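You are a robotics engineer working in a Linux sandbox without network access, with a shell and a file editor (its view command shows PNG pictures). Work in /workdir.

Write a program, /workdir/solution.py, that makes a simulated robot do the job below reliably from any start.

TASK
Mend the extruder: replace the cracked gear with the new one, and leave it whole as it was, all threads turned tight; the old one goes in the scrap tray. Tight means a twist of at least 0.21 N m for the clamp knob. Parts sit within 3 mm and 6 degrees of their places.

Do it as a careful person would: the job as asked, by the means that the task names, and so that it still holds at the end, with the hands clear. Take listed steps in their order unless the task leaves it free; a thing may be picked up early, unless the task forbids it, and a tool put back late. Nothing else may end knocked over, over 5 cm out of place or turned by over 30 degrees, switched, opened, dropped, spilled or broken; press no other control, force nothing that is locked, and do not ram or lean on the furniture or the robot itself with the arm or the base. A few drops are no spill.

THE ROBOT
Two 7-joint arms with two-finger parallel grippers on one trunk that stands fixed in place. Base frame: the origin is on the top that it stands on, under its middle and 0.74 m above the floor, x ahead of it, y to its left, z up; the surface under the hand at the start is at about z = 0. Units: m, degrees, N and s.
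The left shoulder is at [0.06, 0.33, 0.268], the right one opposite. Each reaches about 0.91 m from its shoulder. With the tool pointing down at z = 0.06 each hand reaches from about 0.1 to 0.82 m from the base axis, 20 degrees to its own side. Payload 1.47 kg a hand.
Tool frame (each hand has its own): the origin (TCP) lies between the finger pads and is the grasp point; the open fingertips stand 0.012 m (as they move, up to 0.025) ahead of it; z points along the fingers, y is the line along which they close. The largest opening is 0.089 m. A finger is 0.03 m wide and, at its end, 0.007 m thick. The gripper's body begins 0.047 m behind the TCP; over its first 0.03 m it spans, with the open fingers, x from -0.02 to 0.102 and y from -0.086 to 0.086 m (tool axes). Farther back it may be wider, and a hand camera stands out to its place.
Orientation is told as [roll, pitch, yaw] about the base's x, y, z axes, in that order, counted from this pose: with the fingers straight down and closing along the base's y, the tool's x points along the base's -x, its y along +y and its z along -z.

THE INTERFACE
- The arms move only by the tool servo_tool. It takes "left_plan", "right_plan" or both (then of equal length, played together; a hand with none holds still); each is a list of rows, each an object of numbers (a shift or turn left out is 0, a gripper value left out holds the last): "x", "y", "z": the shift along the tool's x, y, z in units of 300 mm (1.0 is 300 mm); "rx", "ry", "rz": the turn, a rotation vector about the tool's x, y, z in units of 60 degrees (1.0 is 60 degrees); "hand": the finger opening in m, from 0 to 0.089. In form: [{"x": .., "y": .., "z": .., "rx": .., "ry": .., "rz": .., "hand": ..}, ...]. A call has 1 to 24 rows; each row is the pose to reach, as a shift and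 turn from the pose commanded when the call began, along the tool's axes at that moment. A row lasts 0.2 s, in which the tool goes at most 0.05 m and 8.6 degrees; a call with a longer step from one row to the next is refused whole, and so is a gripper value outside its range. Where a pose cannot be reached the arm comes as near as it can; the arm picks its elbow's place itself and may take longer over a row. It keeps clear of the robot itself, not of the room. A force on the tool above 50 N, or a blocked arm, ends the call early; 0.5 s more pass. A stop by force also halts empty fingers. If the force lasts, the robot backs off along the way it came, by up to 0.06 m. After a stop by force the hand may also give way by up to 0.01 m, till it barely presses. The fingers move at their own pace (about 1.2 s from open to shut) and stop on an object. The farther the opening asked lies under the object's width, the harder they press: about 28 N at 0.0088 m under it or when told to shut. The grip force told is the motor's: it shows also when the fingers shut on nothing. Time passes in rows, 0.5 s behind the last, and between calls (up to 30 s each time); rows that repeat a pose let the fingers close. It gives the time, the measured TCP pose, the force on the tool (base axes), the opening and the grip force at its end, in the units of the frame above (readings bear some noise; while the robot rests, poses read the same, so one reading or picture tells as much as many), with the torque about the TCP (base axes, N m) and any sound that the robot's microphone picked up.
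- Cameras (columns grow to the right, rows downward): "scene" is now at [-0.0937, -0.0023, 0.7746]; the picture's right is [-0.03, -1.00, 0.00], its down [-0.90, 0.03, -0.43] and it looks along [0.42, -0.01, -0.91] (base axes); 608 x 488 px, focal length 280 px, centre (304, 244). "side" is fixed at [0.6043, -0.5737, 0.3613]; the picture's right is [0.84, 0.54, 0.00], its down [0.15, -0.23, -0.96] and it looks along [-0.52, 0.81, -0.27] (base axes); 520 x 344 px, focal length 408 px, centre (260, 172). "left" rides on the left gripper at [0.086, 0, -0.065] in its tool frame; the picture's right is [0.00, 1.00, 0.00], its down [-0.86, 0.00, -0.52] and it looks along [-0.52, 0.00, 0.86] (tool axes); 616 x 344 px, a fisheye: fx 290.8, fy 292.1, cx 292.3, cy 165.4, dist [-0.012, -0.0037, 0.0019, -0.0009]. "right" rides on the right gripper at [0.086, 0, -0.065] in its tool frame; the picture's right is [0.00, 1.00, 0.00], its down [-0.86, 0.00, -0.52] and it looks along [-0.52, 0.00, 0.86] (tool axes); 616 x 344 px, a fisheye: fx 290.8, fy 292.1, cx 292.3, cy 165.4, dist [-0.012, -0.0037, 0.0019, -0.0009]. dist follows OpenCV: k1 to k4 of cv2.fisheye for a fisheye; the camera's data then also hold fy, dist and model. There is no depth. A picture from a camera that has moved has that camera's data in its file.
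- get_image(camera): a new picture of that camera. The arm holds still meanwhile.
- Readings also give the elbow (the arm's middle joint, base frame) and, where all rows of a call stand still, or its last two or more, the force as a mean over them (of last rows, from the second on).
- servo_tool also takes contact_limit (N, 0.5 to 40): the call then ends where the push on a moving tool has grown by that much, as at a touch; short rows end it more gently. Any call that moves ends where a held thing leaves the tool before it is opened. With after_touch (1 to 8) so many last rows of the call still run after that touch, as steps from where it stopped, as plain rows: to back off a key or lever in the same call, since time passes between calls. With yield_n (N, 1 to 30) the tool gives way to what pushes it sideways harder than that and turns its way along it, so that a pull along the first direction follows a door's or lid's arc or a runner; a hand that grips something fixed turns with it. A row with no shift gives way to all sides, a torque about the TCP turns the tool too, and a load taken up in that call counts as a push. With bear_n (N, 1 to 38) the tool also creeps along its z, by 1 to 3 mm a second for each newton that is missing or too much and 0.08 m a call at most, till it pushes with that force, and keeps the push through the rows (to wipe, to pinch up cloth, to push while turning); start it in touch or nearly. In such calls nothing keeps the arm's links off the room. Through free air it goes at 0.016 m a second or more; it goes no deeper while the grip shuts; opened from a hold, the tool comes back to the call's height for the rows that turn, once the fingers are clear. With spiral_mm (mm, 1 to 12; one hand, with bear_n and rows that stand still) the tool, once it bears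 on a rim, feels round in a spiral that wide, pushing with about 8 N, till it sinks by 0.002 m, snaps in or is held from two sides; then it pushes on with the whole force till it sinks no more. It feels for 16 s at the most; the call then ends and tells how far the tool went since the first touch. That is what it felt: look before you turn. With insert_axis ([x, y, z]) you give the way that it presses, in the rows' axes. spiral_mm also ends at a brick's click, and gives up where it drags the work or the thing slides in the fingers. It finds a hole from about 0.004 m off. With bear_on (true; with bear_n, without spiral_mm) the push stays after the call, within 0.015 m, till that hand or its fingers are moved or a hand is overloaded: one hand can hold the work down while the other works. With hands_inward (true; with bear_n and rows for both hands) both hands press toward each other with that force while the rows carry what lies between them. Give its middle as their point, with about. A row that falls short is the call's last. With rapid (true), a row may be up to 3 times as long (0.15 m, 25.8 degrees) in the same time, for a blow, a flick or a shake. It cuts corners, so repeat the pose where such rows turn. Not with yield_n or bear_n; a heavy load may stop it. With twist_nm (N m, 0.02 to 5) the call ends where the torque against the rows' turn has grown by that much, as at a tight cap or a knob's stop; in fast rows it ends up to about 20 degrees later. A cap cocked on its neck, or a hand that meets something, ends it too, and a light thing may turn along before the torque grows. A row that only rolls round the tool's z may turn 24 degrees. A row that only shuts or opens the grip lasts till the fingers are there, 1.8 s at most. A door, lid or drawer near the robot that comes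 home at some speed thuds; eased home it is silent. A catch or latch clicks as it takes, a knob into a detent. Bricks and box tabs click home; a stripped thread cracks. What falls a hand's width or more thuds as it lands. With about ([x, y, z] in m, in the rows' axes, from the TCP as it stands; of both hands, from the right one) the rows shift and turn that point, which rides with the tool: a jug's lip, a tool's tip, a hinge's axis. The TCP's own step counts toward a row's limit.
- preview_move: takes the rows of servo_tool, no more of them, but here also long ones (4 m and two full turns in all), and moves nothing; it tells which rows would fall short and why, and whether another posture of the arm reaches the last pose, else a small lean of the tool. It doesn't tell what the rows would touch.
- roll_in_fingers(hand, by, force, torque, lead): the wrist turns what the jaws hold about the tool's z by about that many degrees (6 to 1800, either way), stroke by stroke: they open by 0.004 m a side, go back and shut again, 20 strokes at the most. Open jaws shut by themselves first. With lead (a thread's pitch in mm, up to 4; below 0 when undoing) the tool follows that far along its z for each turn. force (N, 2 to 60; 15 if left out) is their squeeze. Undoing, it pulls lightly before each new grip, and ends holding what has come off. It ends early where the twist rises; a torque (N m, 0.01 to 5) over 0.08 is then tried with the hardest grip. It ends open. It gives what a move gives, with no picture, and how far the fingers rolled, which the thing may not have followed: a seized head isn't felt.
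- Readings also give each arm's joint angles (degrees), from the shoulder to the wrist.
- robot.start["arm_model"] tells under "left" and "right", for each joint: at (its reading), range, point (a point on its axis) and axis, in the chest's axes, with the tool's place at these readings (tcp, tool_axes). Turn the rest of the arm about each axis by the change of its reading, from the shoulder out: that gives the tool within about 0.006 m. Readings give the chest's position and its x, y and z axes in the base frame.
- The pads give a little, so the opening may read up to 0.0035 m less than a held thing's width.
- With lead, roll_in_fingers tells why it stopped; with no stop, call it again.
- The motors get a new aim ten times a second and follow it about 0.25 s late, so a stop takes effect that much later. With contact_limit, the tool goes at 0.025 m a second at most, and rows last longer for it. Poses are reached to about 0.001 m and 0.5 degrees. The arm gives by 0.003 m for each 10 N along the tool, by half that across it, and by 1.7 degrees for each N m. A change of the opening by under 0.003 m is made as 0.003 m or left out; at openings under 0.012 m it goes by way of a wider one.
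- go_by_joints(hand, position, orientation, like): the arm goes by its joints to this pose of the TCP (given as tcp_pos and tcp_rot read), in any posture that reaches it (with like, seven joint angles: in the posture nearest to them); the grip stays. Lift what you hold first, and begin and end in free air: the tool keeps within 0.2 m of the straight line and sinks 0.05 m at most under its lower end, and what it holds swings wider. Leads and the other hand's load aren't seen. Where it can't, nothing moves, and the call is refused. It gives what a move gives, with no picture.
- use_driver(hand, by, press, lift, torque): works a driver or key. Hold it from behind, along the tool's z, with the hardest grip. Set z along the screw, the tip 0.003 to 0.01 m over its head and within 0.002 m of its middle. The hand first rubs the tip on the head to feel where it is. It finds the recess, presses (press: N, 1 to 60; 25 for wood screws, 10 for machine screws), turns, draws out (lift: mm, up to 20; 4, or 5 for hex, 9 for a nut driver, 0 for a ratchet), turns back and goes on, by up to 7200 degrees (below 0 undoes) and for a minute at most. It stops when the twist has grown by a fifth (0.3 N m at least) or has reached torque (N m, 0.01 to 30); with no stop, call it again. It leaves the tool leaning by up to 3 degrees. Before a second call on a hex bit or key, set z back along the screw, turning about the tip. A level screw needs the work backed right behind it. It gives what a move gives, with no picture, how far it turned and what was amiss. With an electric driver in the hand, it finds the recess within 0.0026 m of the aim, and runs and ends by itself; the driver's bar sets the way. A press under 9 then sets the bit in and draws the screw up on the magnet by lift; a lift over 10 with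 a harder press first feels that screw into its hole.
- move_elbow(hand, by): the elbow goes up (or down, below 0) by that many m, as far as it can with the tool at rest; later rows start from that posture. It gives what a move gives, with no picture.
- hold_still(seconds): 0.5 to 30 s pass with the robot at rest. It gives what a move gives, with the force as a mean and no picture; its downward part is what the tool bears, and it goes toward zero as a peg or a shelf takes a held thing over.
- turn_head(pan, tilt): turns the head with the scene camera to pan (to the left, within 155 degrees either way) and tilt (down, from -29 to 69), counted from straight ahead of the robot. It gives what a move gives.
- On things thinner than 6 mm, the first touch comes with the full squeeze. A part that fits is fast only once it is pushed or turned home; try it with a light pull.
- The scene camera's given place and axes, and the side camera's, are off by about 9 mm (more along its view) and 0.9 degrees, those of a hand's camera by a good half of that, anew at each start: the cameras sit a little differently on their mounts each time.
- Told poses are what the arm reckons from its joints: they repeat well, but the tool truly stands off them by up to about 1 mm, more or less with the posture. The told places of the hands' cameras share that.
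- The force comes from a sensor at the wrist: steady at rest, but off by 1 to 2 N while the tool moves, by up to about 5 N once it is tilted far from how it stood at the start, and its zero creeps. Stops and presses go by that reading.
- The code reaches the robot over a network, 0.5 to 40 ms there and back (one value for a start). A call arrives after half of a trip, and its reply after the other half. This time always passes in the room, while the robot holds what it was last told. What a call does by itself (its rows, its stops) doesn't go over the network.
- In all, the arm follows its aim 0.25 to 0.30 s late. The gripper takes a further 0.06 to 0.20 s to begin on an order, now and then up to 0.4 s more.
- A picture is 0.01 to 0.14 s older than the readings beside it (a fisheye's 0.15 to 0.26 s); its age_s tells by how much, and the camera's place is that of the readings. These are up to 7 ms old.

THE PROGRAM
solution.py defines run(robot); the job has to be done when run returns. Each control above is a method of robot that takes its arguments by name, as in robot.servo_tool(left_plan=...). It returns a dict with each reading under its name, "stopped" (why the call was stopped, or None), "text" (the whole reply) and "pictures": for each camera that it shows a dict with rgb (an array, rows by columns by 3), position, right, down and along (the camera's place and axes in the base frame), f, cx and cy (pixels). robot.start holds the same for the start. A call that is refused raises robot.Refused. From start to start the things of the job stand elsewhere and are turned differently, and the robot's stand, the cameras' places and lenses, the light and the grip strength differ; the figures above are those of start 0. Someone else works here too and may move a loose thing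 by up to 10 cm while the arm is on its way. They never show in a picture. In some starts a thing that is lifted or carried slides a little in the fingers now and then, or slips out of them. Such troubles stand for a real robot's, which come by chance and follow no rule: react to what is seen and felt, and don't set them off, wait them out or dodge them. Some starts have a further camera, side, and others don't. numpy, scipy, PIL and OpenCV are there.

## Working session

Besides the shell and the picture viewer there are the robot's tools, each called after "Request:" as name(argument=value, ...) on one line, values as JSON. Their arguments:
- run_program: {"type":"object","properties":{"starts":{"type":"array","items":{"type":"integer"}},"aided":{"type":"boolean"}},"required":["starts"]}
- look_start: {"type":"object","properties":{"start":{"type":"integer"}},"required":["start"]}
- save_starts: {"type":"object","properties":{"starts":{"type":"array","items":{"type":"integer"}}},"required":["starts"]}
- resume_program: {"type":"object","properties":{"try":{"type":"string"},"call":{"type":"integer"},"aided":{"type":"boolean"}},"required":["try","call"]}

Start 0 reads:
clock: 0.0
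left_tcp_pos: [0.3443, 0.1872, 0.3744]
left_tcp_rot: [0.0, 0.0, 0.0]
left_force: [0.1, 0.0, 0.1]
left_ft_torque: [0.0, 0.0, 0.0]
left_opening: 0.0889
left_finger_force: 0.1
left_joint angles: [51.9, -32.0, -17.4, 120.6, -9.1, 90.3, -143.0]
left_elbow: [0.0032, 0.429, 0.543]
right_tcp_pos: [0.3613, -0.151, 0.378]
right_tcp_rot: [0.0, -0.1, 0.0]
right_force: [0.0, -0.1, 0.1]
right_ft_torque: [0.01, 0.0, 0.0]
right_opening: 0.0889
right_finger_force: 0.1
right_joint angles: [62.8, -26.7, -23.6, 115.2, -10.4, 89.5, -138.4]
right_elbow: [0.038, -0.4188, 0.5511]
chest position: [0.0, -0.0002, 0.268]
chest axes: [[1.0, 0.0, 0.0], [0.0, 1.0, 0.0], [0.0, 0.0, 1.0]]
head pan, tilt: [-2.0, 64.8]
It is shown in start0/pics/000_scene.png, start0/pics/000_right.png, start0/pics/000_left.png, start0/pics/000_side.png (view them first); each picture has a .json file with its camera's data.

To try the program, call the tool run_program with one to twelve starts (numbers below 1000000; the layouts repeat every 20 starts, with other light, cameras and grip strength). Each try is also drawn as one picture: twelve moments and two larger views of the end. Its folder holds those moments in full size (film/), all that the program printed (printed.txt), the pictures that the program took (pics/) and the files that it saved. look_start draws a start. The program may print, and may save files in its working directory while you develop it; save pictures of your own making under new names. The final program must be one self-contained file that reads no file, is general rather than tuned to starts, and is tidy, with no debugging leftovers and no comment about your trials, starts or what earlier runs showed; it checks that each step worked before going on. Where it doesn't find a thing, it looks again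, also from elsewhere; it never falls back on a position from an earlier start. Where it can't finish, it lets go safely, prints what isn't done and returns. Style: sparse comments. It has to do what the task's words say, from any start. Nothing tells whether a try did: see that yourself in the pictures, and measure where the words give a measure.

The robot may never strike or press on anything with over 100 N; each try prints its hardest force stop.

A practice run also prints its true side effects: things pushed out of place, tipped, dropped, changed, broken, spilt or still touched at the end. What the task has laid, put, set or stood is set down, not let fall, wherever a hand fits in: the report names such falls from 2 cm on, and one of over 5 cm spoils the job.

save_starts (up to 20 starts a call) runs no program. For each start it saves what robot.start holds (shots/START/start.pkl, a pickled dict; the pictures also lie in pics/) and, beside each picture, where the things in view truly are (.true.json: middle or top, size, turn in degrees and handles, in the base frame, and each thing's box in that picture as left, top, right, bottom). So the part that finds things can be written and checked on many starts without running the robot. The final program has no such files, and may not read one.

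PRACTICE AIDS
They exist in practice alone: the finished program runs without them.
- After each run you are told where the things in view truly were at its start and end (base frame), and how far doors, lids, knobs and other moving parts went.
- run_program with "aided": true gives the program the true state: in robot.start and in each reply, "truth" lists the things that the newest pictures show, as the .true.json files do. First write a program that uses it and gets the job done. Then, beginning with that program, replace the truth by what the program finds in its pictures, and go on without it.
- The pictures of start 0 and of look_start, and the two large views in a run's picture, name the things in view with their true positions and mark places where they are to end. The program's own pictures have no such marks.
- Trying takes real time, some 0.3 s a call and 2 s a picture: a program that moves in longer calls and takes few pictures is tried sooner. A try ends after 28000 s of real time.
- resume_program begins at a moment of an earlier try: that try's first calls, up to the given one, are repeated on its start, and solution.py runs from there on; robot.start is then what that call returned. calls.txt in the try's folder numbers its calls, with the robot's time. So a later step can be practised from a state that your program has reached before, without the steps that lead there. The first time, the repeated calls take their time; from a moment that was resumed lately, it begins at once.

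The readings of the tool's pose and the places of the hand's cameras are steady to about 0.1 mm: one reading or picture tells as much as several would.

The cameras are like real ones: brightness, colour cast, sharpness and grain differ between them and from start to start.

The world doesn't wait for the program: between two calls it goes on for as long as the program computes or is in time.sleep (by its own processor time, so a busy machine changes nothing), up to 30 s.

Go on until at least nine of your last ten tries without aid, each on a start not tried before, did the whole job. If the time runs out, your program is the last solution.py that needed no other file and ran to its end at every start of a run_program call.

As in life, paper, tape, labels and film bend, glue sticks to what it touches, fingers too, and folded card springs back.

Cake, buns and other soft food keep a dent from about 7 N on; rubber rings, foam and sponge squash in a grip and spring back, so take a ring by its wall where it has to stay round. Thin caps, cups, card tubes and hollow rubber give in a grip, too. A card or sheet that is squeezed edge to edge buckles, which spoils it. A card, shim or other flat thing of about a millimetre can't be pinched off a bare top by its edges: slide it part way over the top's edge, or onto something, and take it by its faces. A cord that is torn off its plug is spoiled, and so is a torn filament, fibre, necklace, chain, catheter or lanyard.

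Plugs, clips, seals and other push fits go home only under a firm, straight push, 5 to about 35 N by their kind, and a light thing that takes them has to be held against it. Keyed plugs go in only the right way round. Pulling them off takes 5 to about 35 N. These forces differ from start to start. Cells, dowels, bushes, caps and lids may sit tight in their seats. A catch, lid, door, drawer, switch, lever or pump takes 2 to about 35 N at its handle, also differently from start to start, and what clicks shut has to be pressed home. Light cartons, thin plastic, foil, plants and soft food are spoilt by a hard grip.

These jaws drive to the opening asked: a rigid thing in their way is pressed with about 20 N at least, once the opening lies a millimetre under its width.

```bash
cd /workdir; ls -laR . | head -50; for f in start0/pics/*.json; do echo $f; cat $f; echo; done; nproc; free -g; python3 -V; pip list 2>/dev/null
```

```text
.:
total 16
drwxr-xr-x  4 agent agent 4096 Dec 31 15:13 .
drwxr-xr-x 22 root  root  4096 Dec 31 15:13 ..
drwxr-xr-x  2 agent agent 4096 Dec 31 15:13 pics
drwxr-xr-x  3 agent agent 4096 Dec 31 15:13 start0

./pics:
total 8
drwxr-xr-x 2 agent agent 4096 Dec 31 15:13 .
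drwxr-xr-x 4 agent agent 4096 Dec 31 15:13 ..

./start0:
total 12
drwxr-xr-x 3 agent agent 4096 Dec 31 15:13 .
drwxr-xr-x 4 agent agent 4096 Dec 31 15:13 ..
drwxr-xr-x 2 agent agent 4096 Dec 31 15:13 pics

./start0/pics:
total 1304
drwxr-xr-x 2 agent agent   4096 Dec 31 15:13 .
drwxr-xr-x 3 agent agent   4096 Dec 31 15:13 ..
-rw-r--r-- 1 agent agent    271 Jan  1  1970 000_left.json
-rw-r--r-- 1 agent agent 302005 Jan  1  1970 000_left.png
-rw-r--r-- 1 agent agent    272 Jan  1  1970 000_right.json
-rw-r--r-- 1 agent agent 331026 Jan  1  1970 000_right.png
-rw-r--r-- 1 agent agent    200 Jan  1  1970 000_scene.json
-rw-r--r-- 1 agent agent 391208 Jan  1  1970 000_scene.png
-rw-r--r-- 1 agent agent    196 Jan  1  1970 000_side.json
-rw-r--r-- 1 agent agent 279869 Jan  1  1970 000_side.png
start0/pics/000_left.json
{"position": [0.2576, 0.1877, 0.4391], "right": [0.0003, 1.0, 0.0016], "down": [0.8557, -0.001, 0.5174], "along": [0.5174, 0.0012, -0.8557], "f": 290.8, "cx": 292.3, "cy": 165.4, "fy": 292.1, "dist": [-0.012, -0.0037, 0.0019, -0.0009], "model": "fisheye", "age_s": 0.169}
start0/pics/000_right.json
{"position": [0.2757, -0.1504, 0.4436], "right": [0.0013, 1.0, 0.0016], "down": [0.8551, -0.002, 0.5185], "along": [0.5185, 0.0007, -0.8551], "f": 290.8, "cx": 292.3, "cy": 165.4, "fy": 292.1, "dist": [-0.012, -0.0037, 0.0019, -0.0009], "model": "fisheye", "age_s": 0.229}
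start0/pics/000_scene.json
{"position": [-0.0937, -0.0023, 0.7746], "right": [-0.0348, -0.9994, 0.0], "down": [-0.9045, 0.0315, -0.4252], "along": [0.425, -0.0148, -0.9051], "f": 280.1, "cx": 304.0, "cy": 244.0, "age_s": 0.032}
start0/pics/000_side.json
{"position": [0.6043, -0.5737, 0.3613], "right": [0.842, 0.5395, 0.0], "down": [0.1452, -0.2265, -0.9631], "along": [-0.5196, 0.8109, -0.269], "f": 408.5, "cx": 260.0, "cy": 172.0, "age_s": 0.103}
2
               total        used        free      shared  buff/cache   available
Mem:               3           0           3           0           0           3
Swap:              0           0           0
Python 3.13.15
```

View /workdir/start0/pics/000_scene.png

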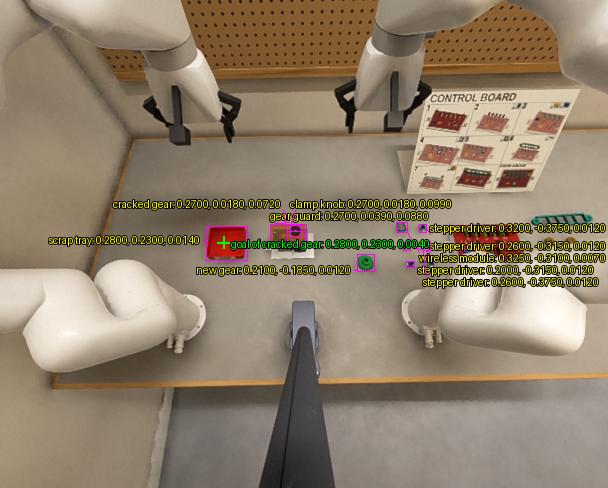

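View /workdir/start0/pics/000_right.png

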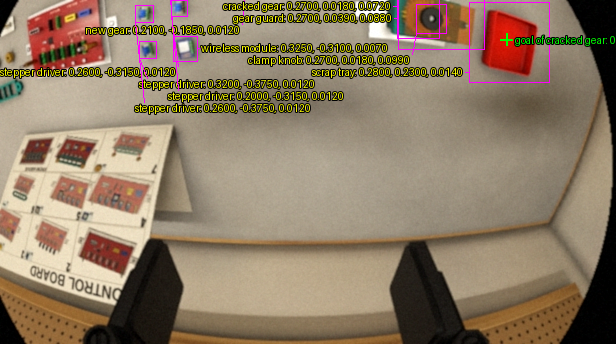

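View /workdir/start0/pics/000_left.png

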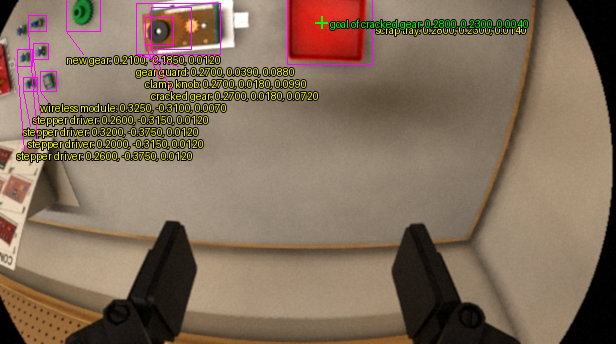

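View /workdir/start0/pics/000_side.png

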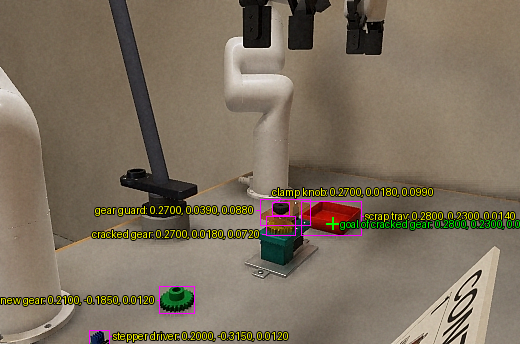

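Request:
save_starts(starts=[0,1,2,3,4,5,6,7,8,9,10,11,12,13,14,15,16,17,18,19])

```text
shots/0: start.pkl, pics/000_scene.true.json, pics/000_right.true.json, pics/000_left.true.json, pics/000_side.true.json
shots/1: start.pkl, pics/000_scene.true.json, pics/000_right.true.json, pics/000_left.true.json, pics/000_side.true.json
shots/2: start.pkl, pics/000_scene.true.json, pics/000_right.true.json, pics/000_left.true.json, pics/000_side.true.json
shots/3: start.pkl, pics/000_scene.true.json, pics/000_right.true.json, pics/000_left.true.json, pics/000_side.true.json
shots/4: start.pkl, pics/000_scene.true.json, pics/000_right.true.json, pics/000_left.true.json, pics/000_side.true.json
shots/5: start.pkl, pics/000_scene.true.json, pics/000_right.true.json, pics/000_left.true.json, pics/000_side.true.json
shots/6: start.pkl, pics/000_scene.true.json, pics/000_right.true.json, pics/000_left.true.json, pics/000_side.true.json
shots/7: start.pkl, pics/000_scene.true.json, pics/000_right.true.json, pics/000_left.true.json, pics/000_side.true.json
shots/8: start.pkl, pics/000_scene.true.json, pics/000_right.true.json, pics/000_left.true.json, pics/000_side.true.json
shots/9: start.pkl, pics/000_scene.true.json, pics/000_right.true.json, pics/000_left.true.json, pics/000_side.true.json
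shots/10: start.pkl, pics/000_scene.true.json, pics/000_right.true.json, pics/000_left.true.json, pics/000_side.true.json
shots/11: start.pkl, pics/000_scene.true.json, pics/000_right.true.json, pics/000_left.true.json, pics/000_side.true.json
shots/12: start.pkl, pics/000_scene.true.json, pics/000_right.true.json, pics/000_left.true.json, pics/000_side.true.json
shots/13: start.pkl, pics/000_scene.true.json, pics/000_right.true.json, pics/000_left.true.json, pics/000_side.true.json
shots/14: start.pkl, pics/000_scene.true.json, pics/000_right.true.json, pics/000_left.true.json, pics/000_side.true.json
shots/15: start.pkl, pics/000_scene.true.json, pics/000_right.true.json, pics/000_left.true.json, pics/000_side.true.json
shots/16: start.pkl, pics/000_scene.true.json, pics/000_right.true.json, pics/000_left.true.json, pics/000_side.true.json
shots/17: start.pkl, pics/000_scene.true.json, pics/000_right.true.json, pics/000_left.true.json, pics/000_side.true.json
shots/18: start.pkl, pics/000_scene.true.json, pics/000_right.true.json, pics/000_left.true.json, pics/000_side.true.json
shots/19: start.pkl, pics/000_scene.true.json, pics/000_right.true.json, pics/000_left.true.json, pics/000_side.true.json
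```

```bash
cd /workdir; ls shots/0 shots/0/pics; cat shots/0/pics/000_scene.true.json; echo; python3 -c "
import pickle
s=pickle.load(open('shots/0/start.pkl','rb'))
for k,v in s.items():
    if k=='pictures':
        for c,p in v.items(): print(c,{a:(b if a!='rgb' else b.shape) for a,b in p.items()})
    else: print(k,':',v)
"
python3 -c "
import cv2,numpy,scipy,PIL;print(cv2.__version__,numpy.__version__,scipy.__version__,PIL.__version__)"; python3 -c "import torch"; python3 -c "import sklearn"; python3 -c "import matplotlib"
```

```text
shots/0:
pics
start.pkl

shots/0/pics:
000_left.json
000_left.png
000_left.true.json
000_right.json
000_right.png
000_right.true.json
000_scene.json
000_scene.png
000_scene.true.json
000_side.json
000_side.png
000_side.true.json
{"time_s": 0.0, "things": [{"name": "new gear", "centre": [0.21, -0.185, 0.012], "size": [0.051, 0.051, 0.023], "yaw": 141.0, "tilt": 0, "foot_top_z": [0.0, 0.023], "box": [357, 254, 374, 271]}, {"name": "gear guard", "centre": [0.27, 0.039, 0.088], "size": [0.098, 0.052, 0.008], "yaw": -90.0, "tilt": 0, "foot_top_z": [0.084, 0.092], "box": [270, 224, 306, 242]}, {"name": "clamp knob", "centre": [0.27, 0.018, 0.099], "size": [0.03, 0.03, 0.014], "yaw": -90.0, "tilt": 0, "foot_top_z": [0.092, 0.106], "box": [290, 225, 301, 236]}, {"name": "cracked gear", "centre": [0.27, 0.018, 0.072], "size": [0.051, 0.051, 0.023], "yaw": -82.0, "tilt": 0, "foot_top_z": [0.06, 0.083], "box": [287, 231, 305, 245]}, {"name": "scrap", "top": [0.28, 0.23, 0.004], "size": [0.104, 0.094], "yaw": -90.0}, {"name": "scrap tray", "centre": [0.28, 0.23, 0.014], "size": [0.11, 0.1, 0.028], "yaw": -90.0, "tilt": 0, "foot_top_z": [0.0, 0.028], "box": [206, 226, 247, 260]}, {"name": "wireless module", "centre": [0.325, -0.31, 0.007], "size":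 [0.026, 0.032, 0.014], "yaw": -84.0, "tilt": 0, "foot_top_z": [0.0, 0.014], "box": [396, 222, 407, 232]}, {"name": "stepper driver", "centre": [0.26, -0.315, 0.012], "size": [0.015, 0.02, 0.024], "yaw": 90.0, "tilt": 0, "foot_top_z": [0.0, 0.024], "box": [403, 242, 410, 250]}, {"name": "stepper driver", "centre": [0.32, -0.375, 0.012], "size": [0.015, 0.02, 0.024], "yaw": -78.0, "tilt": 0, "foot_top_z": [0.0, 0.024], "box": [419, 224, 426, 232]}, {"name": "stepper driver", "centre": [0.2, -0.315, 0.012], "size": [0.015, 0.02, 0.024], "yaw": 0.0, "tilt": 0, "foot_top_z": [0.0, 0.024], "box": [406, 261, 414, 267]}, {"name": "stepper driver", "centre": [0.26, -0.375, 0.012], "size": [0.015, 0.02, 0.024], "yaw": -98.0, "tilt": 0, "foot_top_z": [0.0, 0.024], "box": [423, 241, 430, 250]}]}
stopped : None
text : clock: 0.0
left_tcp_pos: [0.3443, 0.1872, 0.3744]
left_tcp_rot: [0.0, 0.0, 0.0]
left_force: [0.1, 0.0, 0.1]
left_ft_torque: [0.0, 0.0, 0.0]
left_opening: 0.0889
left_finger_force: 0.1
left_joint angles: [51.9, -32.0, -17.4, 120.6, -9.1, 90.3, -143.0]
left_elbow: [0.0032, 0.429, 0.543]
right_tcp_pos: [0.3613, -0.151, 0.378]
right_tcp_rot: [0.0, -0.1, 0.0]
right_force: [0.0, -0.1, 0.1]
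right_ft_torque: [0.01, 0.0, 0.0]
right_opening: 0.0889
right_finger_force: 0.1
right_joint angles: [62.8, -26.7, -23.6, 115.2, -10.4, 89.5, -138.4]
right_elbow: [0.038, -0.4188, 0.5511]
chest position: [0.0, -0.0002, 0.268]
chest axes: [[1.0, 0.0, 0.0], [0.0, 1.0, 0.0], [0.0, 0.0, 1.0]]
head pan, tilt: [-2.0, 64.8]
clock : 0.0
left_tcp_pos : [0.3443, 0.1872, 0.3744]
left_tcp_rot : [0.0, 0.0, 0.0]
left_force : [0.1, 0.0, 0.1]
left_ft_torque : [0.0, 0.0, 0.0]
left_opening : 0.0889
left_finger_force : 0.1
left_joint angles : [51.9, -32.0, -17.4, 120.6, -9.1, 90.3, -143.0]
left_elbow : [0.0032, 0.429, 0.543]
right_tcp_pos : [0.3613, -0.151, 0.378]
right_tcp_rot : [0.0, -0.1, 0.0]
right_force : [0.0, -0.1, 0.1]
right_ft_torque : [0.01, 0.0, 0.0]
right_opening : 0.0889
right_finger_force : 0.1
right_joint angles : [62.8, -26.7, -23.6, 115.2, -10.4, 89.5, -138.4]
right_elbow : [0.038, -0.4188, 0.5511]
chest position : [0.0, -0.0002, 0.268]
chest axes : [[1.0, 0.0, 0.0], [0.0, 1.0, 0.0], [0.0, 0.0, 1.0]]
head pan, tilt : [-2.0, 64.8]
scene {'position': array([-0.0937, -0.0023,  0.7746]), 'right': array([-0.0348, -0.9994,  0.    ]), 'down': array([-0.9045,  0.0315, -0.4252]), 'along': array([ 0.425 , -0.0148, -0.9051]), 'f': 280.1, 'cx': 304.0, 'cy': 244.0, 'age_s': 0.032, 'rgb': (488, 608, 3)}
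right {'position': array([ 0.2757, -0.1504,  0.4436]), 'right': array([0.0013, 1.    , 0.0016]), 'down': array([ 0.8551, -0.002 ,  0.5185]), 'along': array([ 5.185e-01,  7.000e-04, -8.551e-01]), 'f': 290.8, 'cx': 292.3, 'cy': 165.4, 'fy': 292.1, 'dist': array([-0.012 , -0.0037,  0.0019, -0.0009]), 'model': 'fisheye', 'age_s': 0.229, 'rgb': (344, 616, 3)}
left {'position': array([0.2576, 0.1877, 0.4391]), 'right': array([3.0e-04, 1.0e+00, 1.6e-03]), 'down': array([ 0.8557, -0.001 ,  0.5174]), 'along': array([ 0.5174,  0.0012, -0.8557]), 'f': 290.8, 'cx': 292.3, 'cy': 165.4, 'fy': 292.1, 'dist': array([-0.012 , -0.0037,  0.0019, -0.0009]), 'model': 'fisheye', 'age_s': 0.169, 'rgb': (344, 616, 3)}
side {'position': array([ 0.6043, -0.5737,  0.3613]), 'right': array([0.842 , 0.5395, 0.    ]), 'down': array([ 0.1452, -0.2265, -0.9631]), 'along': array([-0.5196,  0.8109, -0.269 ]), 'f': 408.5, 'cx': 260.0, 'cy': 172.0, 'age_s': 0.103, 'rgb': (344, 520, 3)}
arm_model : {'left': {'at': [51.88, -32.05, -17.42, 120.56, -9.13, 90.31, -143.03], 'range': [[-175.0, 175.0], [-116.0, 118.0], [-175.0, 175.0], [-3.0, 181.0], [-175.0, 175.0], [-95.0, 178.0], [-175.0, 175.0]], 'point': [[0.06, 0.33, 0.0], [0.06, 0.33, 0.0], [-0.036, 0.4523, 0.2484], [0.0026, 0.4286, 0.275], [0.2834, 0.2328, 0.3532], [0.2834, 0.2328, 0.3532], [0.3441, 0.1872, 0.2562]], 'axis': [[0.0, 0.0, -1.0], [0.7867, 0.6173, 0.0], [0.3275, -0.4174, -0.8476], [0.594, 0.7886, -0.1588], [-0.7992, 0.601, -0.005], [0.601, 0.7992, -0.0001], [0.0003, -0.0001, 1.0]], 'slides': [False, False, False, False, False, False, False], 'tcp': [0.3441, 0.1872, 0.1064], 'tool_axes': [[-1.0, -0.0004, 0.0003], [-0.0004, 1.0, 0.0001], [-0.0003, 0.0001, -1.0]]}, 'right': {'at': [62.8, -26.7, -23.64, 115.21, -10.41, 89.49, -138.44], 'range': [[-175.0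, 175.0], [-116.0, 118.0], [-175.0, 175.0], [-3.0, 181.0], [-175.0, 175.0], [-95.0, 178.0], [-175.0, 175.0]], 'point': [[0.06, -0.33, 0.0], [0.06, -0.33, 0.0], [-0.0002, -0.4471, 0.2618], [0.0382, -0.4185, 0.2834], [0.3043, -0.2015, 0.3569], [0.3043, -0.2015, 0.3569], [0.3613, -0.1511, 0.2599]], 'axis': [[0.0, 0.0, 1.0], [-0.8894, 0.4571, 0.0], [-0.2054, -0.3997, 0.8934], [-0.651, 0.7374, 0.1802], [0.7487, 0.6629, -0.0081], [-0.6629, 0.7487, -0.0005], [0.0009, 0.0001, -1.0]], 'slides': [False, False, False, False, False, False, False], 'tcp': [0.3614, -0.1511, 0.1101], 'tool_axes': [[-1.0, 0.0006, -0.0009], [0.0006, 1.0, 0.0001], [0.0009, 0.0001, -1.0]]}}
4.12.0 2.3.5 1.16.1 12.3.0Traceback (most recent call last):
  File "<string>", line 1, in <module>
    import torch
ModuleNotFoundError: No module named 'torch'
Traceback (most recent call last):
  File "<string>", line 1, in <module>
    import sklearn
ModuleNotFoundError: No module named 'sklearn'
Traceback (most recent call last):
  File "<string>", line 1, in <module>
    import matplotlib
ModuleNotFoundError: No module named 'matplotlib'
```

```bash
cd /workdir; python3 -c "
import json,pickle
for i in range(20):
    s=pickle.load(open(f'shots/{i}/start.pkl','rb'))
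    t=json.load(open(f'shots/{i}/pics/000_scene.true.json'))
    print(i,list(s['pictures']),s['left_tcp_pos'],s['right_tcp_pos'])
    th=t if isinstance(t,list) else t.get('things',t)
    for o in th:
        if any(w in o['name'] for w in ['gear','knob','tray','extr']): print('   ',{k:v for k,v in o.items()})
"
```

```text
0 ['scene', 'right', 'left', 'side'] [0.3443, 0.1872, 0.3744] [0.3613, -0.151, 0.378]
    {'name': 'new gear', 'centre': [0.21, -0.185, 0.012], 'size': [0.051, 0.051, 0.023], 'yaw': 141.0, 'tilt': 0, 'foot_top_z': [0.0, 0.023], 'box': [357, 254, 374, 271]}
    {'name': 'gear guard', 'centre': [0.27, 0.039, 0.088], 'size': [0.098, 0.052, 0.008], 'yaw': -90.0, 'tilt': 0, 'foot_top_z': [0.084, 0.092], 'box': [270, 224, 306, 242]}
    {'name': 'clamp knob', 'centre': [0.27, 0.018, 0.099], 'size': [0.03, 0.03, 0.014], 'yaw': -90.0, 'tilt': 0, 'foot_top_z': [0.092, 0.106], 'box': [290, 225, 301, 236]}
    {'name': 'cracked gear', 'centre': [0.27, 0.018, 0.072], 'size': [0.051, 0.051, 0.023], 'yaw': -82.0, 'tilt': 0, 'foot_top_z': [0.06, 0.083], 'box': [287, 231, 305, 245]}
    {'name': 'scrap tray', 'centre': [0.28, 0.23, 0.014], 'size': [0.11, 0.1, 0.028], 'yaw': -90.0, 'tilt': 0, 'foot_top_z': [0.0, 0.028], 'box': [206, 226, 247, 260]}
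1 ['scene', 'right', 'left', 'side'] [0.4633, -0.0008, 0.3192] [0.3933, -0.4588, 0.3725]
    {'name': 'new gear', 'centre': [0.277, -0.291, 0.012], 'size': [0.051, 0.051, 0.023], 'yaw': -83.0, 'tilt': 0, 'foot_top_z': [0.0, 0.023], 'box': [349, 225, 364, 239]}
    {'name': 'gear guard', 'centre': [0.27, -0.111, 0.088], 'size': [0.098, 0.052, 0.008], 'yaw': -90.0, 'tilt': 0, 'foot_top_z': [0.084, 0.092], 'box': [293, 222, 326, 243]}
    {'name': 'clamp knob', 'centre': [0.27, -0.132, 0.099], 'size': [0.03, 0.03, 0.014], 'yaw': -90.0, 'tilt': 0, 'foot_top_z': [0.092, 0.106], 'box': [311, 225, 320, 234]}
    {'name': 'cracked gear', 'centre': [0.27, -0.132, 0.072], 'size': [0.051, 0.051, 0.023], 'yaw': -82.0, 'tilt': 0, 'foot_top_z': [0.06, 0.083], 'box': [307, 229, 323, 242]}
    {'name': 'scrap tray', 'centre': [0.28, 0.08, 0.014], 'size': [0.11, 0.1, 0.028], 'yaw': -90.0, 'tilt': 0, 'foot_top_z': [0.0, 0.028], 'box': [236, 235, 272, 270]}
2 ['scene', 'right', 'left', 'side'] [0.3694, 0.1298, 0.3252] [0.3534, -0.1685, 0.3682]
    {'name': 'new gear', 'centre': [0.176, -0.201, 0.012], 'size': [0.051, 0.051, 0.023], 'yaw': -35.0, 'tilt': 0, 'foot_top_z': [0.0, 0.023], 'box': [335, 268, 350, 282]}
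    {'name': 'gear guard', 'centre': [0.22, -0.011, 0.088], 'size': [0.098, 0.052, 0.008], 'yaw': -90.0, 'tilt': 0, 'foot_top_z': [0.084, 0.092], 'box': [270, 253, 302, 273]}
    {'name': 'clamp knob', 'centre': [0.22, -0.032, 0.099], 'size': [0.03, 0.03, 0.014], 'yaw': -90.0, 'tilt': 0, 'foot_top_z': [0.092, 0.106], 'box': [288, 255, 297, 265]}
    {'name': 'cracked gear', 'centre': [0.22, -0.032, 0.072], 'size': [0.051, 0.051, 0.023], 'yaw': -82.0, 'tilt': 0, 'foot_top_z': [0.06, 0.083], 'box': [285, 259, 301, 272]}
    {'name': 'scrap tray', 'centre': [0.23, 0.18, 0.014], 'size': [0.11, 0.1, 0.028], 'yaw': -90.0, 'tilt': 0, 'foot_top_z': [0.0, 0.028], 'box': [215, 261, 250, 294]}
3 ['scene', 'right', 'left', 'side'] [0.3762, 0.1098, 0.3478] [0.4808, -0.3275, 0.281]
    {'name': 'new gear', 'centre': [0.133, -0.007, 0.012], 'size': [0.051, 0.051, 0.023], 'yaw': -173.0, 'tilt': 0, 'foot_top_z': [0.0, 0.023], 'box': [301, 268, 319, 287]}
    {'name': 'gear guard', 'centre': [0.27, -0.061, 0.088], 'size': [0.098, 0.052, 0.008], 'yaw': -90.0, 'tilt': 0, 'foot_top_z': [0.084, 0.092], 'box': [314, 211, 351, 231]}
    {'name': 'clamp knob', 'centre': [0.27, -0.082, 0.099], 'size': [0.03, 0.03, 0.014], 'yaw': -90.0, 'tilt': 0, 'foot_top_z': [0.092, 0.106], 'box': [335, 213, 346, 224]}
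    {'name': 'cracked gear', 'centre': [0.27, -0.082, 0.072], 'size': [0.051, 0.051, 0.023], 'yaw': -82.0, 'tilt': 0, 'foot_top_z': [0.06, 0.083], 'box': [330, 217, 348, 234]}
    {'name': 'scrap tray', 'centre': [0.28, 0.13, 0.014], 'size': [0.11, 0.1, 0.028], 'yaw': -90.0, 'tilt': 0, 'foot_top_z': [0.0, 0.028], 'box': [245, 209, 285, 244]}
4 ['scene', 'right', 'left', 'side'] [0.3815, 0.2617, 0.3306] [0.4874, -0.0963, 0.3116]
    {'name': 'new gear', 'centre': [0.389, -0.047, 0.012], 'size': [0.051, 0.051, 0.023], 'yaw': 151.0, 'tilt': 0, 'foot_top_z': [0.0, 0.023], 'box': [361, 258, 376, 271]}
    {'name': 'gear guard', 'centre': [0.32, 0.089, 0.088], 'size': [0.098, 0.052, 0.008], 'yaw': -90.0, 'tilt': 0, 'foot_top_z': [0.084, 0.092], 'box': [310, 246, 344, 268]}
    {'name': 'clamp knob', 'centre': [0.32, 0.068, 0.099], 'size': [0.03, 0.03, 0.014], 'yaw': -90.0, 'tilt': 0, 'foot_top_z': [0.092, 0.106], 'box': [329, 252, 339, 261]}
    {'name': 'cracked gear', 'centre': [0.32, 0.068, 0.072], 'size': [0.051, 0.051, 0.023], 'yaw': -82.0, 'tilt': 0, 'foot_top_z': [0.06, 0.083], 'box': [325, 257, 341, 270]}
    {'name': 'scrap tray', 'centre': [0.33, 0.28, 0.014], 'size': [0.11, 0.1, 0.028], 'yaw': -90.0, 'tilt': 0, 'foot_top_z': [0.0, 0.028], 'box': [255, 233, 294, 266]}
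5 ['scene', 'right', 'left', 'side'] [0.3582, 0.1596, 0.3631] [0.3619, -0.1488, 0.3753]
    {'name': 'new gear', 'centre': [0.263, -0.199, 0.012], 'size': [0.051, 0.051, 0.023], 'yaw': -127.0, 'tilt': 0, 'foot_top_z': [0.0, 0.023], 'box': [384, 250, 401, 266]}
    {'name': 'gear guard', 'centre': [0.27, 0.039, 0.088], 'size': [0.098, 0.052, 0.008], 'yaw': -90.0, 'tilt': 0, 'foot_top_z': [0.084, 0.092], 'box': [303, 222, 338, 243]}
    {'name': 'clamp knob', 'centre': [0.27, 0.018, 0.099], 'size': [0.03, 0.03, 0.014], 'yaw': -90.0, 'tilt': 0, 'foot_top_z': [0.092, 0.106], 'box': [323, 226, 333, 237]}
    {'name': 'cracked gear', 'centre': [0.27, 0.018, 0.072], 'size': [0.051, 0.051, 0.023], 'yaw': -82.0, 'tilt': 0, 'foot_top_z': [0.06, 0.083], 'box': [319, 231, 336, 245]}
    {'name': 'scrap tray', 'centre': [0.28, 0.23, 0.014], 'size': [0.11, 0.1, 0.028], 'yaw': -90.0, 'tilt': 0, 'foot_top_z': [0.0, 0.028], 'box': [243, 215, 283, 248]}
6 ['scene', 'right', 'left', 'side'] [0.3897, 0.035, 0.3102] [0.4207, -0.3289, 0.2962]
    {'name': 'new gear', 'centre': [0.252, -0.201, 0.012], 'size': [0.051, 0.051, 0.023], 'yaw': -70.0, 'tilt': 0, 'foot_top_z': [0.0, 0.023], 'box': [341, 269, 359, 286]}
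    {'name': 'gear guard', 'centre': [0.22, -0.061, 0.088], 'size': [0.098, 0.052, 0.008], 'yaw': -90.0, 'tilt': 0, 'foot_top_z': [0.084, 0.092], 'box': [284, 270, 325, 294]}
    {'name': 'clamp knob', 'centre': [0.22, -0.082, 0.099], 'size': [0.03, 0.03, 0.014], 'yaw': -90.0, 'tilt': 0, 'foot_top_z': [0.092, 0.106], 'box': [306, 272, 318, 284]}
    {'name': 'cracked gear', 'centre': [0.22, -0.082, 0.072], 'size': [0.051, 0.051, 0.023], 'yaw': -82.0, 'tilt': 0, 'foot_top_z': [0.06, 0.083], 'box': [302, 277, 322, 294]}
    {'name': 'scrap tray', 'centre': [0.23, 0.13, 0.014], 'size': [0.11, 0.1, 0.028], 'yaw': -90.0, 'tilt': 0, 'foot_top_z': [0.0, 0.028], 'box': [211, 278, 255, 320]}
7 ['scene', 'right', 'left', 'side'] [0.383, 0.0837, 0.3264] [0.3825, -0.2602, 0.3378]
    {'name': 'new gear', 'centre': [0.439, 0.0, 0.012], 'size': [0.051, 0.051, 0.023], 'yaw': -104.0, 'tilt': 0, 'foot_top_z': [0.0, 0.023], 'box': [275, 219, 291, 233]}
    {'name': 'gear guard', 'centre': [0.32, -0.111, 0.088], 'size': [0.098, 0.052, 0.008], 'yaw': -90.0, 'tilt': 0, 'foot_top_z': [0.084, 0.092], 'box': [306, 231, 343, 251]}
    {'name': 'clamp knob', 'centre': [0.32, -0.132, 0.099], 'size': [0.03, 0.03, 0.014], 'yaw': -90.0, 'tilt': 0, 'foot_top_z': [0.092, 0.106], 'box': [326, 233, 337, 243]}
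    {'name': 'cracked gear', 'centre': [0.32, -0.132, 0.072], 'size': [0.051, 0.051, 0.023], 'yaw': -82.0, 'tilt': 0, 'foot_top_z': [0.06, 0.083], 'box': [322, 238, 340, 253]}
    {'name': 'scrap tray', 'centre': [0.33, 0.08, 0.014], 'size': [0.11, 0.1, 0.028], 'yaw': -90.0, 'tilt': 0, 'foot_top_z': [0.0, 0.028], 'box': [240, 239, 279, 275]}
8 ['scene', 'right', 'left', 'side'] [0.408, 0.2185, 0.2887] [0.3782, -0.1007, 0.3526]
    {'name': 'new gear', 'centre': [0.424, -0.035, 0.012], 'size': [0.051, 0.051, 0.023], 'yaw': -65.0, 'tilt': 0, 'foot_top_z': [0.0, 0.023], 'box': [322, 219, 339, 234]}
    {'name': 'gear guard', 'centre': [0.32, 0.039, 0.088], 'size': [0.098, 0.052, 0.008], 'yaw': -90.0, 'tilt': 0, 'foot_top_z': [0.084, 0.092], 'box': [284, 231, 323, 251]}
    {'name': 'clamp knob', 'centre': [0.32, 0.018, 0.099], 'size': [0.03, 0.03, 0.014], 'yaw': -90.0, 'tilt': 0, 'foot_top_z': [0.092, 0.106], 'box': [306, 233, 318, 245]}
    {'name': 'cracked gear', 'centre': [0.32, 0.018, 0.072], 'size': [0.051, 0.051, 0.023], 'yaw': -82.0, 'tilt': 0, 'foot_top_z': [0.06, 0.083], 'box': [302, 240, 321, 255]}
    {'name': 'scrap tray', 'centre': [0.33, 0.23, 0.014], 'size': [0.11, 0.1, 0.028], 'yaw': -90.0, 'tilt': 0, 'foot_top_z': [0.0, 0.028], 'box': [215, 230, 259, 266]}
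9 ['scene', 'right', 'left', 'side'] [0.3597, 0.155, 0.3248] [0.3741, -0.1167, 0.3016]
    {'name': 'new gear', 'centre': [0.179, -0.073, 0.012], 'size': [0.051, 0.051, 0.023], 'yaw': 66.0, 'tilt': 0, 'foot_top_z': [0.0, 0.023], 'box': [328, 272, 343, 286]}
    {'name': 'gear guard', 'centre': [0.32, -0.011, 0.088], 'size': [0.098, 0.052, 0.008], 'yaw': -90.0, 'tilt': 0, 'foot_top_z': [0.084, 0.092], 'box': [308, 225, 336, 240]}
    {'name': 'clamp knob', 'centre': [0.32, -0.032, 0.099], 'size': [0.03, 0.03, 0.014], 'yaw': -90.0, 'tilt': 0, 'foot_top_z': [0.092, 0.106], 'box': [324, 227, 333, 235]}
    {'name': 'cracked gear', 'centre': [0.32, -0.032, 0.072], 'size': [0.051, 0.051, 0.023], 'yaw': -82.0, 'tilt': 0, 'foot_top_z': [0.06, 0.083], 'box': [321, 231, 335, 242]}
    {'name': 'scrap tray', 'centre': [0.33, 0.18, 0.014], 'size': [0.11, 0.1, 0.028], 'yaw': -90.0, 'tilt': 0, 'foot_top_z': [0.0, 0.028], 'box': [256, 222, 288, 249]}
10 ['scene', 'right', 'left', 'side'] [0.376, 0.1092, 0.3645] [0.3156, -0.2325, 0.3711]
    {'name': 'new gear', 'centre': [0.4, -0.147, 0.012], 'size': [0.051, 0.051, 0.023], 'yaw': 127.0, 'tilt': 0, 'foot_top_z': [0.0, 0.023], 'box': [328, 216, 343, 230]}
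    {'name': 'gear guard', 'centre': [0.27, -0.061, 0.088], 'size': [0.098, 0.052, 0.008], 'yaw': -90.0, 'tilt': 0, 'foot_top_z': [0.084, 0.092], 'box': [297, 237, 333, 257]}
    {'name': 'clamp knob', 'centre': [0.27, -0.082, 0.099], 'size': [0.03, 0.03, 0.014], 'yaw': -90.0, 'tilt': 0, 'foot_top_z': [0.092, 0.106], 'box': [317, 239, 328, 250]}
    {'name': 'cracked gear', 'centre': [0.27, -0.082, 0.072], 'size': [0.051, 0.051, 0.023], 'yaw': -82.0, 'tilt': 0, 'foot_top_z': [0.06, 0.083], 'box': [313, 244, 330, 259]}
    {'name': 'scrap tray', 'centre': [0.28, 0.13, 0.014], 'size': [0.11, 0.1, 0.028], 'yaw': -90.0, 'tilt': 0, 'foot_top_z': [0.0, 0.028], 'box': [233, 242, 271, 277]}
11 ['scene', 'right', 'left', 'side'] [0.3172, 0.2304, 0.3694] [0.4605, -0.0483, 0.3607]
    {'name': 'new gear', 'centre': [0.318, -0.102, 0.012], 'size': [0.051, 0.051, 0.023], 'yaw': 43.0, 'tilt': 0, 'foot_top_z': [0.0, 0.023], 'box': [338, 261, 352, 274]}
    {'name': 'gear guard', 'centre': [0.32, 0.089, 0.088], 'size': [0.098, 0.052, 0.008], 'yaw': -90.0, 'tilt': 0, 'foot_top_z': [0.084, 0.092], 'box': [277, 244, 307, 260]}
    {'name': 'clamp knob', 'centre': [0.32, 0.068, 0.099], 'size': [0.03, 0.03, 0.014], 'yaw': -90.0, 'tilt': 0, 'foot_top_z': [0.092, 0.106], 'box': [294, 246, 303, 255]}
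    {'name': 'cracked gear', 'centre': [0.32, 0.068, 0.072], 'size': [0.051, 0.051, 0.023], 'yaw': -82.0, 'tilt': 0, 'foot_top_z': [0.06, 0.083], 'box': [292, 251, 306, 262]}
    {'name': 'scrap tray', 'centre': [0.33, 0.28, 0.014], 'size': [0.11, 0.1, 0.028], 'yaw': -90.0, 'tilt': 0, 'foot_top_z': [0.0, 0.028], 'box': [225, 242, 260, 270]}
12 ['scene', 'right', 'left', 'side'] [0.4088, 0.2175, 0.3001] [0.3612, -0.1499, 0.3715]
    {'name': 'new gear', 'centre': [0.383, -0.005, 0.012], 'size': [0.051, 0.051, 0.023], 'yaw': -58.0, 'tilt': 0, 'foot_top_z': [0.0, 0.023], 'box': [238, 218, 255, 234]}
    {'name': 'gear guard', 'centre': [0.23, 0.061, 0.088], 'size': [0.098, 0.052, 0.008], 'yaw': 90.0, 'tilt': 0, 'foot_top_z': [0.084, 0.092], 'box': [210, 252, 253, 282]}
    {'name': 'clamp knob', 'centre': [0.23, 0.082, 0.099], 'size': [0.03, 0.03, 0.014], 'yaw': 90.0, 'tilt': 0, 'foot_top_z': [0.092, 0.106], 'box': [215, 261, 228, 274]}
    {'name': 'cracked gear', 'centre': [0.23, 0.082, 0.072], 'size': [0.051, 0.051, 0.023], 'yaw': 98.0, 'tilt': 0, 'foot_top_z': [0.06, 0.083], 'box': [215, 263, 235, 283]}
    {'name': 'scrap tray', 'centre': [0.22, -0.13, 0.014], 'size': [0.11, 0.1, 0.028], 'yaw': 90.0, 'tilt': 0, 'foot_top_z': [0.0, 0.028], 'box': [280, 237, 328, 281]}
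13 ['scene', 'right', 'left', 'side'] [0.3352, 0.3196, 0.382] [0.4631, 0.0052, 0.3422]
    {'name': 'new gear', 'centre': [0.195, 0.026, 0.012], 'size': [0.051, 0.051, 0.023], 'yaw': -26.0, 'tilt': 0, 'foot_top_z': [0.0, 0.023], 'box': [327, 277, 348, 297]}
    {'name': 'gear guard', 'centre': [0.32, 0.089, 0.088], 'size': [0.098, 0.052, 0.008], 'yaw': -90.0, 'tilt': 0, 'foot_top_z': [0.084, 0.092], 'box': [309, 211, 350, 239]}
    {'name': 'clamp knob', 'centre': [0.32, 0.068, 0.099], 'size': [0.03, 0.03, 0.014], 'yaw': -90.0, 'tilt': 0, 'foot_top_z': [0.092, 0.106], 'box': [332, 218, 345, 230]}
    {'name': 'cracked gear', 'centre': [0.32, 0.068, 0.072], 'size': [0.051, 0.051, 0.023], 'yaw': -82.0, 'tilt': 0, 'foot_top_z': [0.06, 0.083], 'box': [327, 224, 347, 240]}
    {'name': 'scrap tray', 'centre': [0.33, 0.28, 0.014], 'size': [0.11, 0.1, 0.028], 'yaw': -90.0, 'tilt': 0, 'foot_top_z': [0.0, 0.028], 'box': [240, 196, 288, 237]}
14 ['scene', 'right', 'left', 'side'] [0.3779, 0.1014, 0.3241] [0.4348, -0.2596, 0.3783]
    {'name': 'new gear', 'centre': [0.267, -0.219, 0.012], 'size': [0.051, 0.051, 0.023], 'yaw': -50.0, 'tilt': 0, 'foot_top_z': [0.0, 0.023], 'box': [360, 274, 376, 288]}
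    {'name': 'gear guard', 'centre': [0.32, -0.061, 0.088], 'size': [0.098, 0.052, 0.008], 'yaw': -90.0, 'tilt': 0, 'foot_top_z': [0.084, 0.092], 'box': [305, 248, 337, 263]}
    {'name': 'clamp knob', 'centre': [0.32, -0.082, 0.099], 'size': [0.03, 0.03, 0.014], 'yaw': -90.0, 'tilt': 0, 'foot_top_z': [0.092, 0.106], 'box': [323, 249, 333, 258]}
    {'name': 'cracked gear', 'centre': [0.32, -0.082, 0.072], 'size': [0.051, 0.051, 0.023], 'yaw': -82.0, 'tilt': 0, 'foot_top_z': [0.06, 0.083], 'box': [319, 253, 335, 266]}
    {'name': 'scrap tray', 'centre': [0.33, 0.13, 0.014], 'size': [0.11, 0.1, 0.028], 'yaw': -90.0, 'tilt': 0, 'foot_top_z': [0.0, 0.028], 'box': [246, 249, 281, 279]}
15 ['scene', 'right', 'left', 'side'] [0.4241, 0.1863, 0.2974] [0.3828, -0.0845, 0.3538]
    {'name': 'new gear', 'centre': [0.39, 0.06, 0.012], 'size': [0.051, 0.051, 0.023], 'yaw': 98.0, 'tilt': 0, 'foot_top_z': [0.0, 0.023], 'box': [344, 175, 362, 191]}
    {'name': 'gear guard', 'centre': [0.27, -0.011, 0.088], 'size': [0.098, 0.052, 0.008], 'yaw': -90.0, 'tilt': 0, 'foot_top_z': [0.084, 0.092], 'box': [349, 198, 393, 228]}
    {'name': 'clamp knob', 'centre': [0.27, -0.032, 0.099], 'size': [0.03, 0.03, 0.014], 'yaw': -90.0, 'tilt': 0, 'foot_top_z': [0.092, 0.106], 'box': [375, 206, 388, 219]}
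    {'name': 'cracked gear', 'centre': [0.27, -0.032, 0.072], 'size': [0.051, 0.051, 0.023], 'yaw': -82.0, 'tilt': 0, 'foot_top_z': [0.06, 0.083], 'box': [368, 210, 389, 229]}
    {'name': 'scrap tray', 'centre': [0.28, 0.18, 0.014], 'size': [0.11, 0.1, 0.028], 'yaw': -90.0, 'tilt': 0, 'foot_top_z': [0.0, 0.028], 'box': [275, 179, 324, 223]}
16 ['scene', 'right', 'left', 'side'] [0.3806, 0.095, 0.3785] [0.3619, -0.1499, 0.3896]
    {'name': 'new gear', 'centre': [0.121, 0.026, 0.012], 'size': [0.051, 0.051, 0.023], 'yaw': -116.0, 'tilt': 0, 'foot_top_z': [0.0, 0.023], 'box': [295, 278, 311, 293]}
    {'name': 'gear guard', 'centre': [0.32, -0.061, 0.088], 'size': [0.098, 0.052, 0.008], 'yaw': -90.0, 'tilt': 0, 'foot_top_z': [0.084, 0.092], 'box': [318, 215, 348, 231]}
    {'name': 'clamp knob', 'centre': [0.32, -0.082, 0.099], 'size': [0.03, 0.03, 0.014], 'yaw': -90.0, 'tilt': 0, 'foot_top_z': [0.092, 0.106], 'box': [335, 217, 344, 226]}
    {'name': 'cracked gear', 'centre': [0.32, -0.082, 0.072], 'size': [0.051, 0.051, 0.023], 'yaw': -82.0, 'tilt': 0, 'foot_top_z': [0.06, 0.083], 'box': [331, 222, 346, 234]}
    {'name': 'scrap tray', 'centre': [0.33, 0.13, 0.014], 'size': [0.11, 0.1, 0.028], 'yaw': -90.0, 'tilt': 0, 'foot_top_z': [0.0, 0.028], 'box': [263, 214, 296, 242]}
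17 ['scene', 'right', 'left', 'side'] [0.3766, 0.1076, 0.3465] [0.3331, -0.2066, 0.3676]
    {'name': 'new gear', 'centre': [0.221, -0.234, 0.012], 'size': [0.051, 0.051, 0.023], 'yaw': 90.0, 'tilt': 0, 'foot_top_z': [0.0, 0.023], 'box': [367, 241, 385, 258]}
    {'name': 'gear guard', 'centre': [0.22, -0.011, 0.088], 'size': [0.098, 0.052, 0.008], 'yaw': -90.0, 'tilt': 0, 'foot_top_z': [0.084, 0.092], 'box': [281, 233, 319, 254]}
    {'name': 'clamp knob', 'centre': [0.22, -0.032, 0.099], 'size': [0.03, 0.03, 0.014], 'yaw': -90.0, 'tilt': 0, 'foot_top_z': [0.092, 0.106], 'box': [302, 235, 314, 246]}
    {'name': 'cracked gear', 'centre': [0.22, -0.032, 0.072], 'size': [0.051, 0.051, 0.023], 'yaw': -82.0, 'tilt': 0, 'foot_top_z': [0.06, 0.083], 'box': [299, 241, 317, 255]}
    {'name': 'scrap tray', 'centre': [0.23, 0.18, 0.014], 'size': [0.11, 0.1, 0.028], 'yaw': -90.0, 'tilt': 0, 'foot_top_z': [0.0, 0.028], 'box': [214, 236, 255, 273]}
18 ['scene', 'right', 'left', 'side'] [0.3802, 0.0937, 0.3848] [0.3438, -0.1859, 0.3775]
    {'name': 'new gear', 'centre': [0.391, -0.209, 0.012], 'size': [0.051, 0.051, 0.023], 'yaw': 69.0, 'tilt': 0, 'foot_top_z': [0.0, 0.023], 'box': [338, 224, 353, 237]}
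    {'name': 'gear guard', 'centre': [0.32, -0.061, 0.088], 'size': [0.098, 0.052, 0.008], 'yaw': -90.0, 'tilt': 0, 'foot_top_z': [0.084, 0.092], 'box': [289, 231, 323, 250]}
    {'name': 'clamp knob', 'centre': [0.32, -0.082, 0.099], 'size': [0.03, 0.03, 0.014], 'yaw': -90.0, 'tilt': 0, 'foot_top_z': [0.092, 0.106], 'box': [308, 233, 318, 243]}
    {'name': 'cracked gear', 'centre': [0.32, -0.082, 0.072], 'size': [0.051, 0.051, 0.023], 'yaw': -82.0, 'tilt': 0, 'foot_top_z': [0.06, 0.083], 'box': [305, 238, 321, 251]}
    {'name': 'scrap tray', 'centre': [0.33, 0.13, 0.014], 'size': [0.11, 0.1, 0.028], 'yaw': -90.0, 'tilt': 0, 'foot_top_z': [0.0, 0.028], 'box': [229, 240, 266, 273]}
19 ['scene', 'right', 'left', 'side'] [0.3362, 0.2008, 0.3778] [0.3777, -0.1044, 0.3301]
    {'name': 'new gear', 'centre': [0.329, -0.084, 0.012], 'size': [0.051, 0.051, 0.023], 'yaw': 105.0, 'tilt': 0, 'foot_top_z': [0.0, 0.023], 'box': [335, 231, 352, 246]}
    {'name': 'gear guard', 'centre': [0.27, 0.039, 0.088], 'size': [0.098, 0.052, 0.008], 'yaw': -90.0, 'tilt': 0, 'foot_top_z': [0.084, 0.092], 'box': [282, 228, 320, 250]}
    {'name': 'clamp knob', 'centre': [0.27, 0.018, 0.099], 'size': [0.03, 0.03, 0.014], 'yaw': -90.0, 'tilt': 0, 'foot_top_z': [0.092, 0.106], 'box': [304, 232, 315, 243]}
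    {'name': 'cracked gear', 'centre': [0.27, 0.018, 0.072], 'size': [0.051, 0.051, 0.023], 'yaw': -82.0, 'tilt': 0, 'foot_top_z': [0.06, 0.083], 'box': [300, 237, 318, 252]}
    {'name': 'scrap tray', 'centre': [0.28, 0.23, 0.014], 'size': [0.11, 0.1, 0.028], 'yaw': -90.0, 'tilt': 0, 'foot_top_z': [0.0, 0.028], 'box': [213, 223, 258, 260]}
```

```bash
cd /workdir; mkdir -p v; python3 -c "
import cv2,numpy as np,json
ims=[cv2.imread(f'shots/{i}/pics/000_scene.png') for i in range(20)]
print([im.shape for im in ims])
for k in range(2):
    rows=[]
    cs=[]
    for i in range(k*10,k*10+10):
        im=ims[i][130:350,150:480]
        im=cv2.resize(im,None,fx=1.5,fy=1.5,interpolation=cv2.INTER_CUBIC)
        cv2.putText(im,str(i),(5,20),0,0.7,(255,255,0),2)
        cs.append(im)
    cs+= [cs[0]*0]*2
    cv2.imwrite(f'v/scenes{k}.png',np.vstack([np.hstack(cs[j*3:j*3+3]) for j in range(4)]))
cs=[]
for i in range(20):
    t=json.load(open(f'shots/{i}/pics/000_side.true.json'))['things']
    im=cv2.imread(f'shots/{i}/pics/000_side.png')
    b=[o['box'] for o in t if o['name']=='cracked gear']
    if not b: cs.append(np.zeros((400,400,3),np.uint8)); continue
    b=b[0]; cx=(b[0]+b[2])//2; cy=(b[1]+b[3])//2+10
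    im=cv2.copyMakeBorder(im,60,60,60,60,0)
    c=cv2.resize(im[cy+10:cy+110,cx+10:cx+110],(400,400),interpolation=cv2.INTER_CUBIC)
    cv2.putText(c,str(i),(5,20),0,0.7,(255,255,0),2)
    cs.append(c)
cv2.imwrite('v/sides.png',np.vstack([np.hstack(cs[j*5:j*5+5]) for j in range(4)]))
"
```

```text
[(488, 608, 3), (488, 608, 3), (488, 608, 3), (488, 608, 3), (488, 608, 3), (488, 608, 3), (488, 608, 3), (488, 608, 3), (488, 608, 3), (488, 608, 3), (488, 608, 3), (488, 608, 3), (488, 608, 3), (488, 608, 3), (488, 608, 3), (488, 608, 3), (488, 608, 3), (488, 608, 3), (488, 608, 3), (488, 608, 3)]
```

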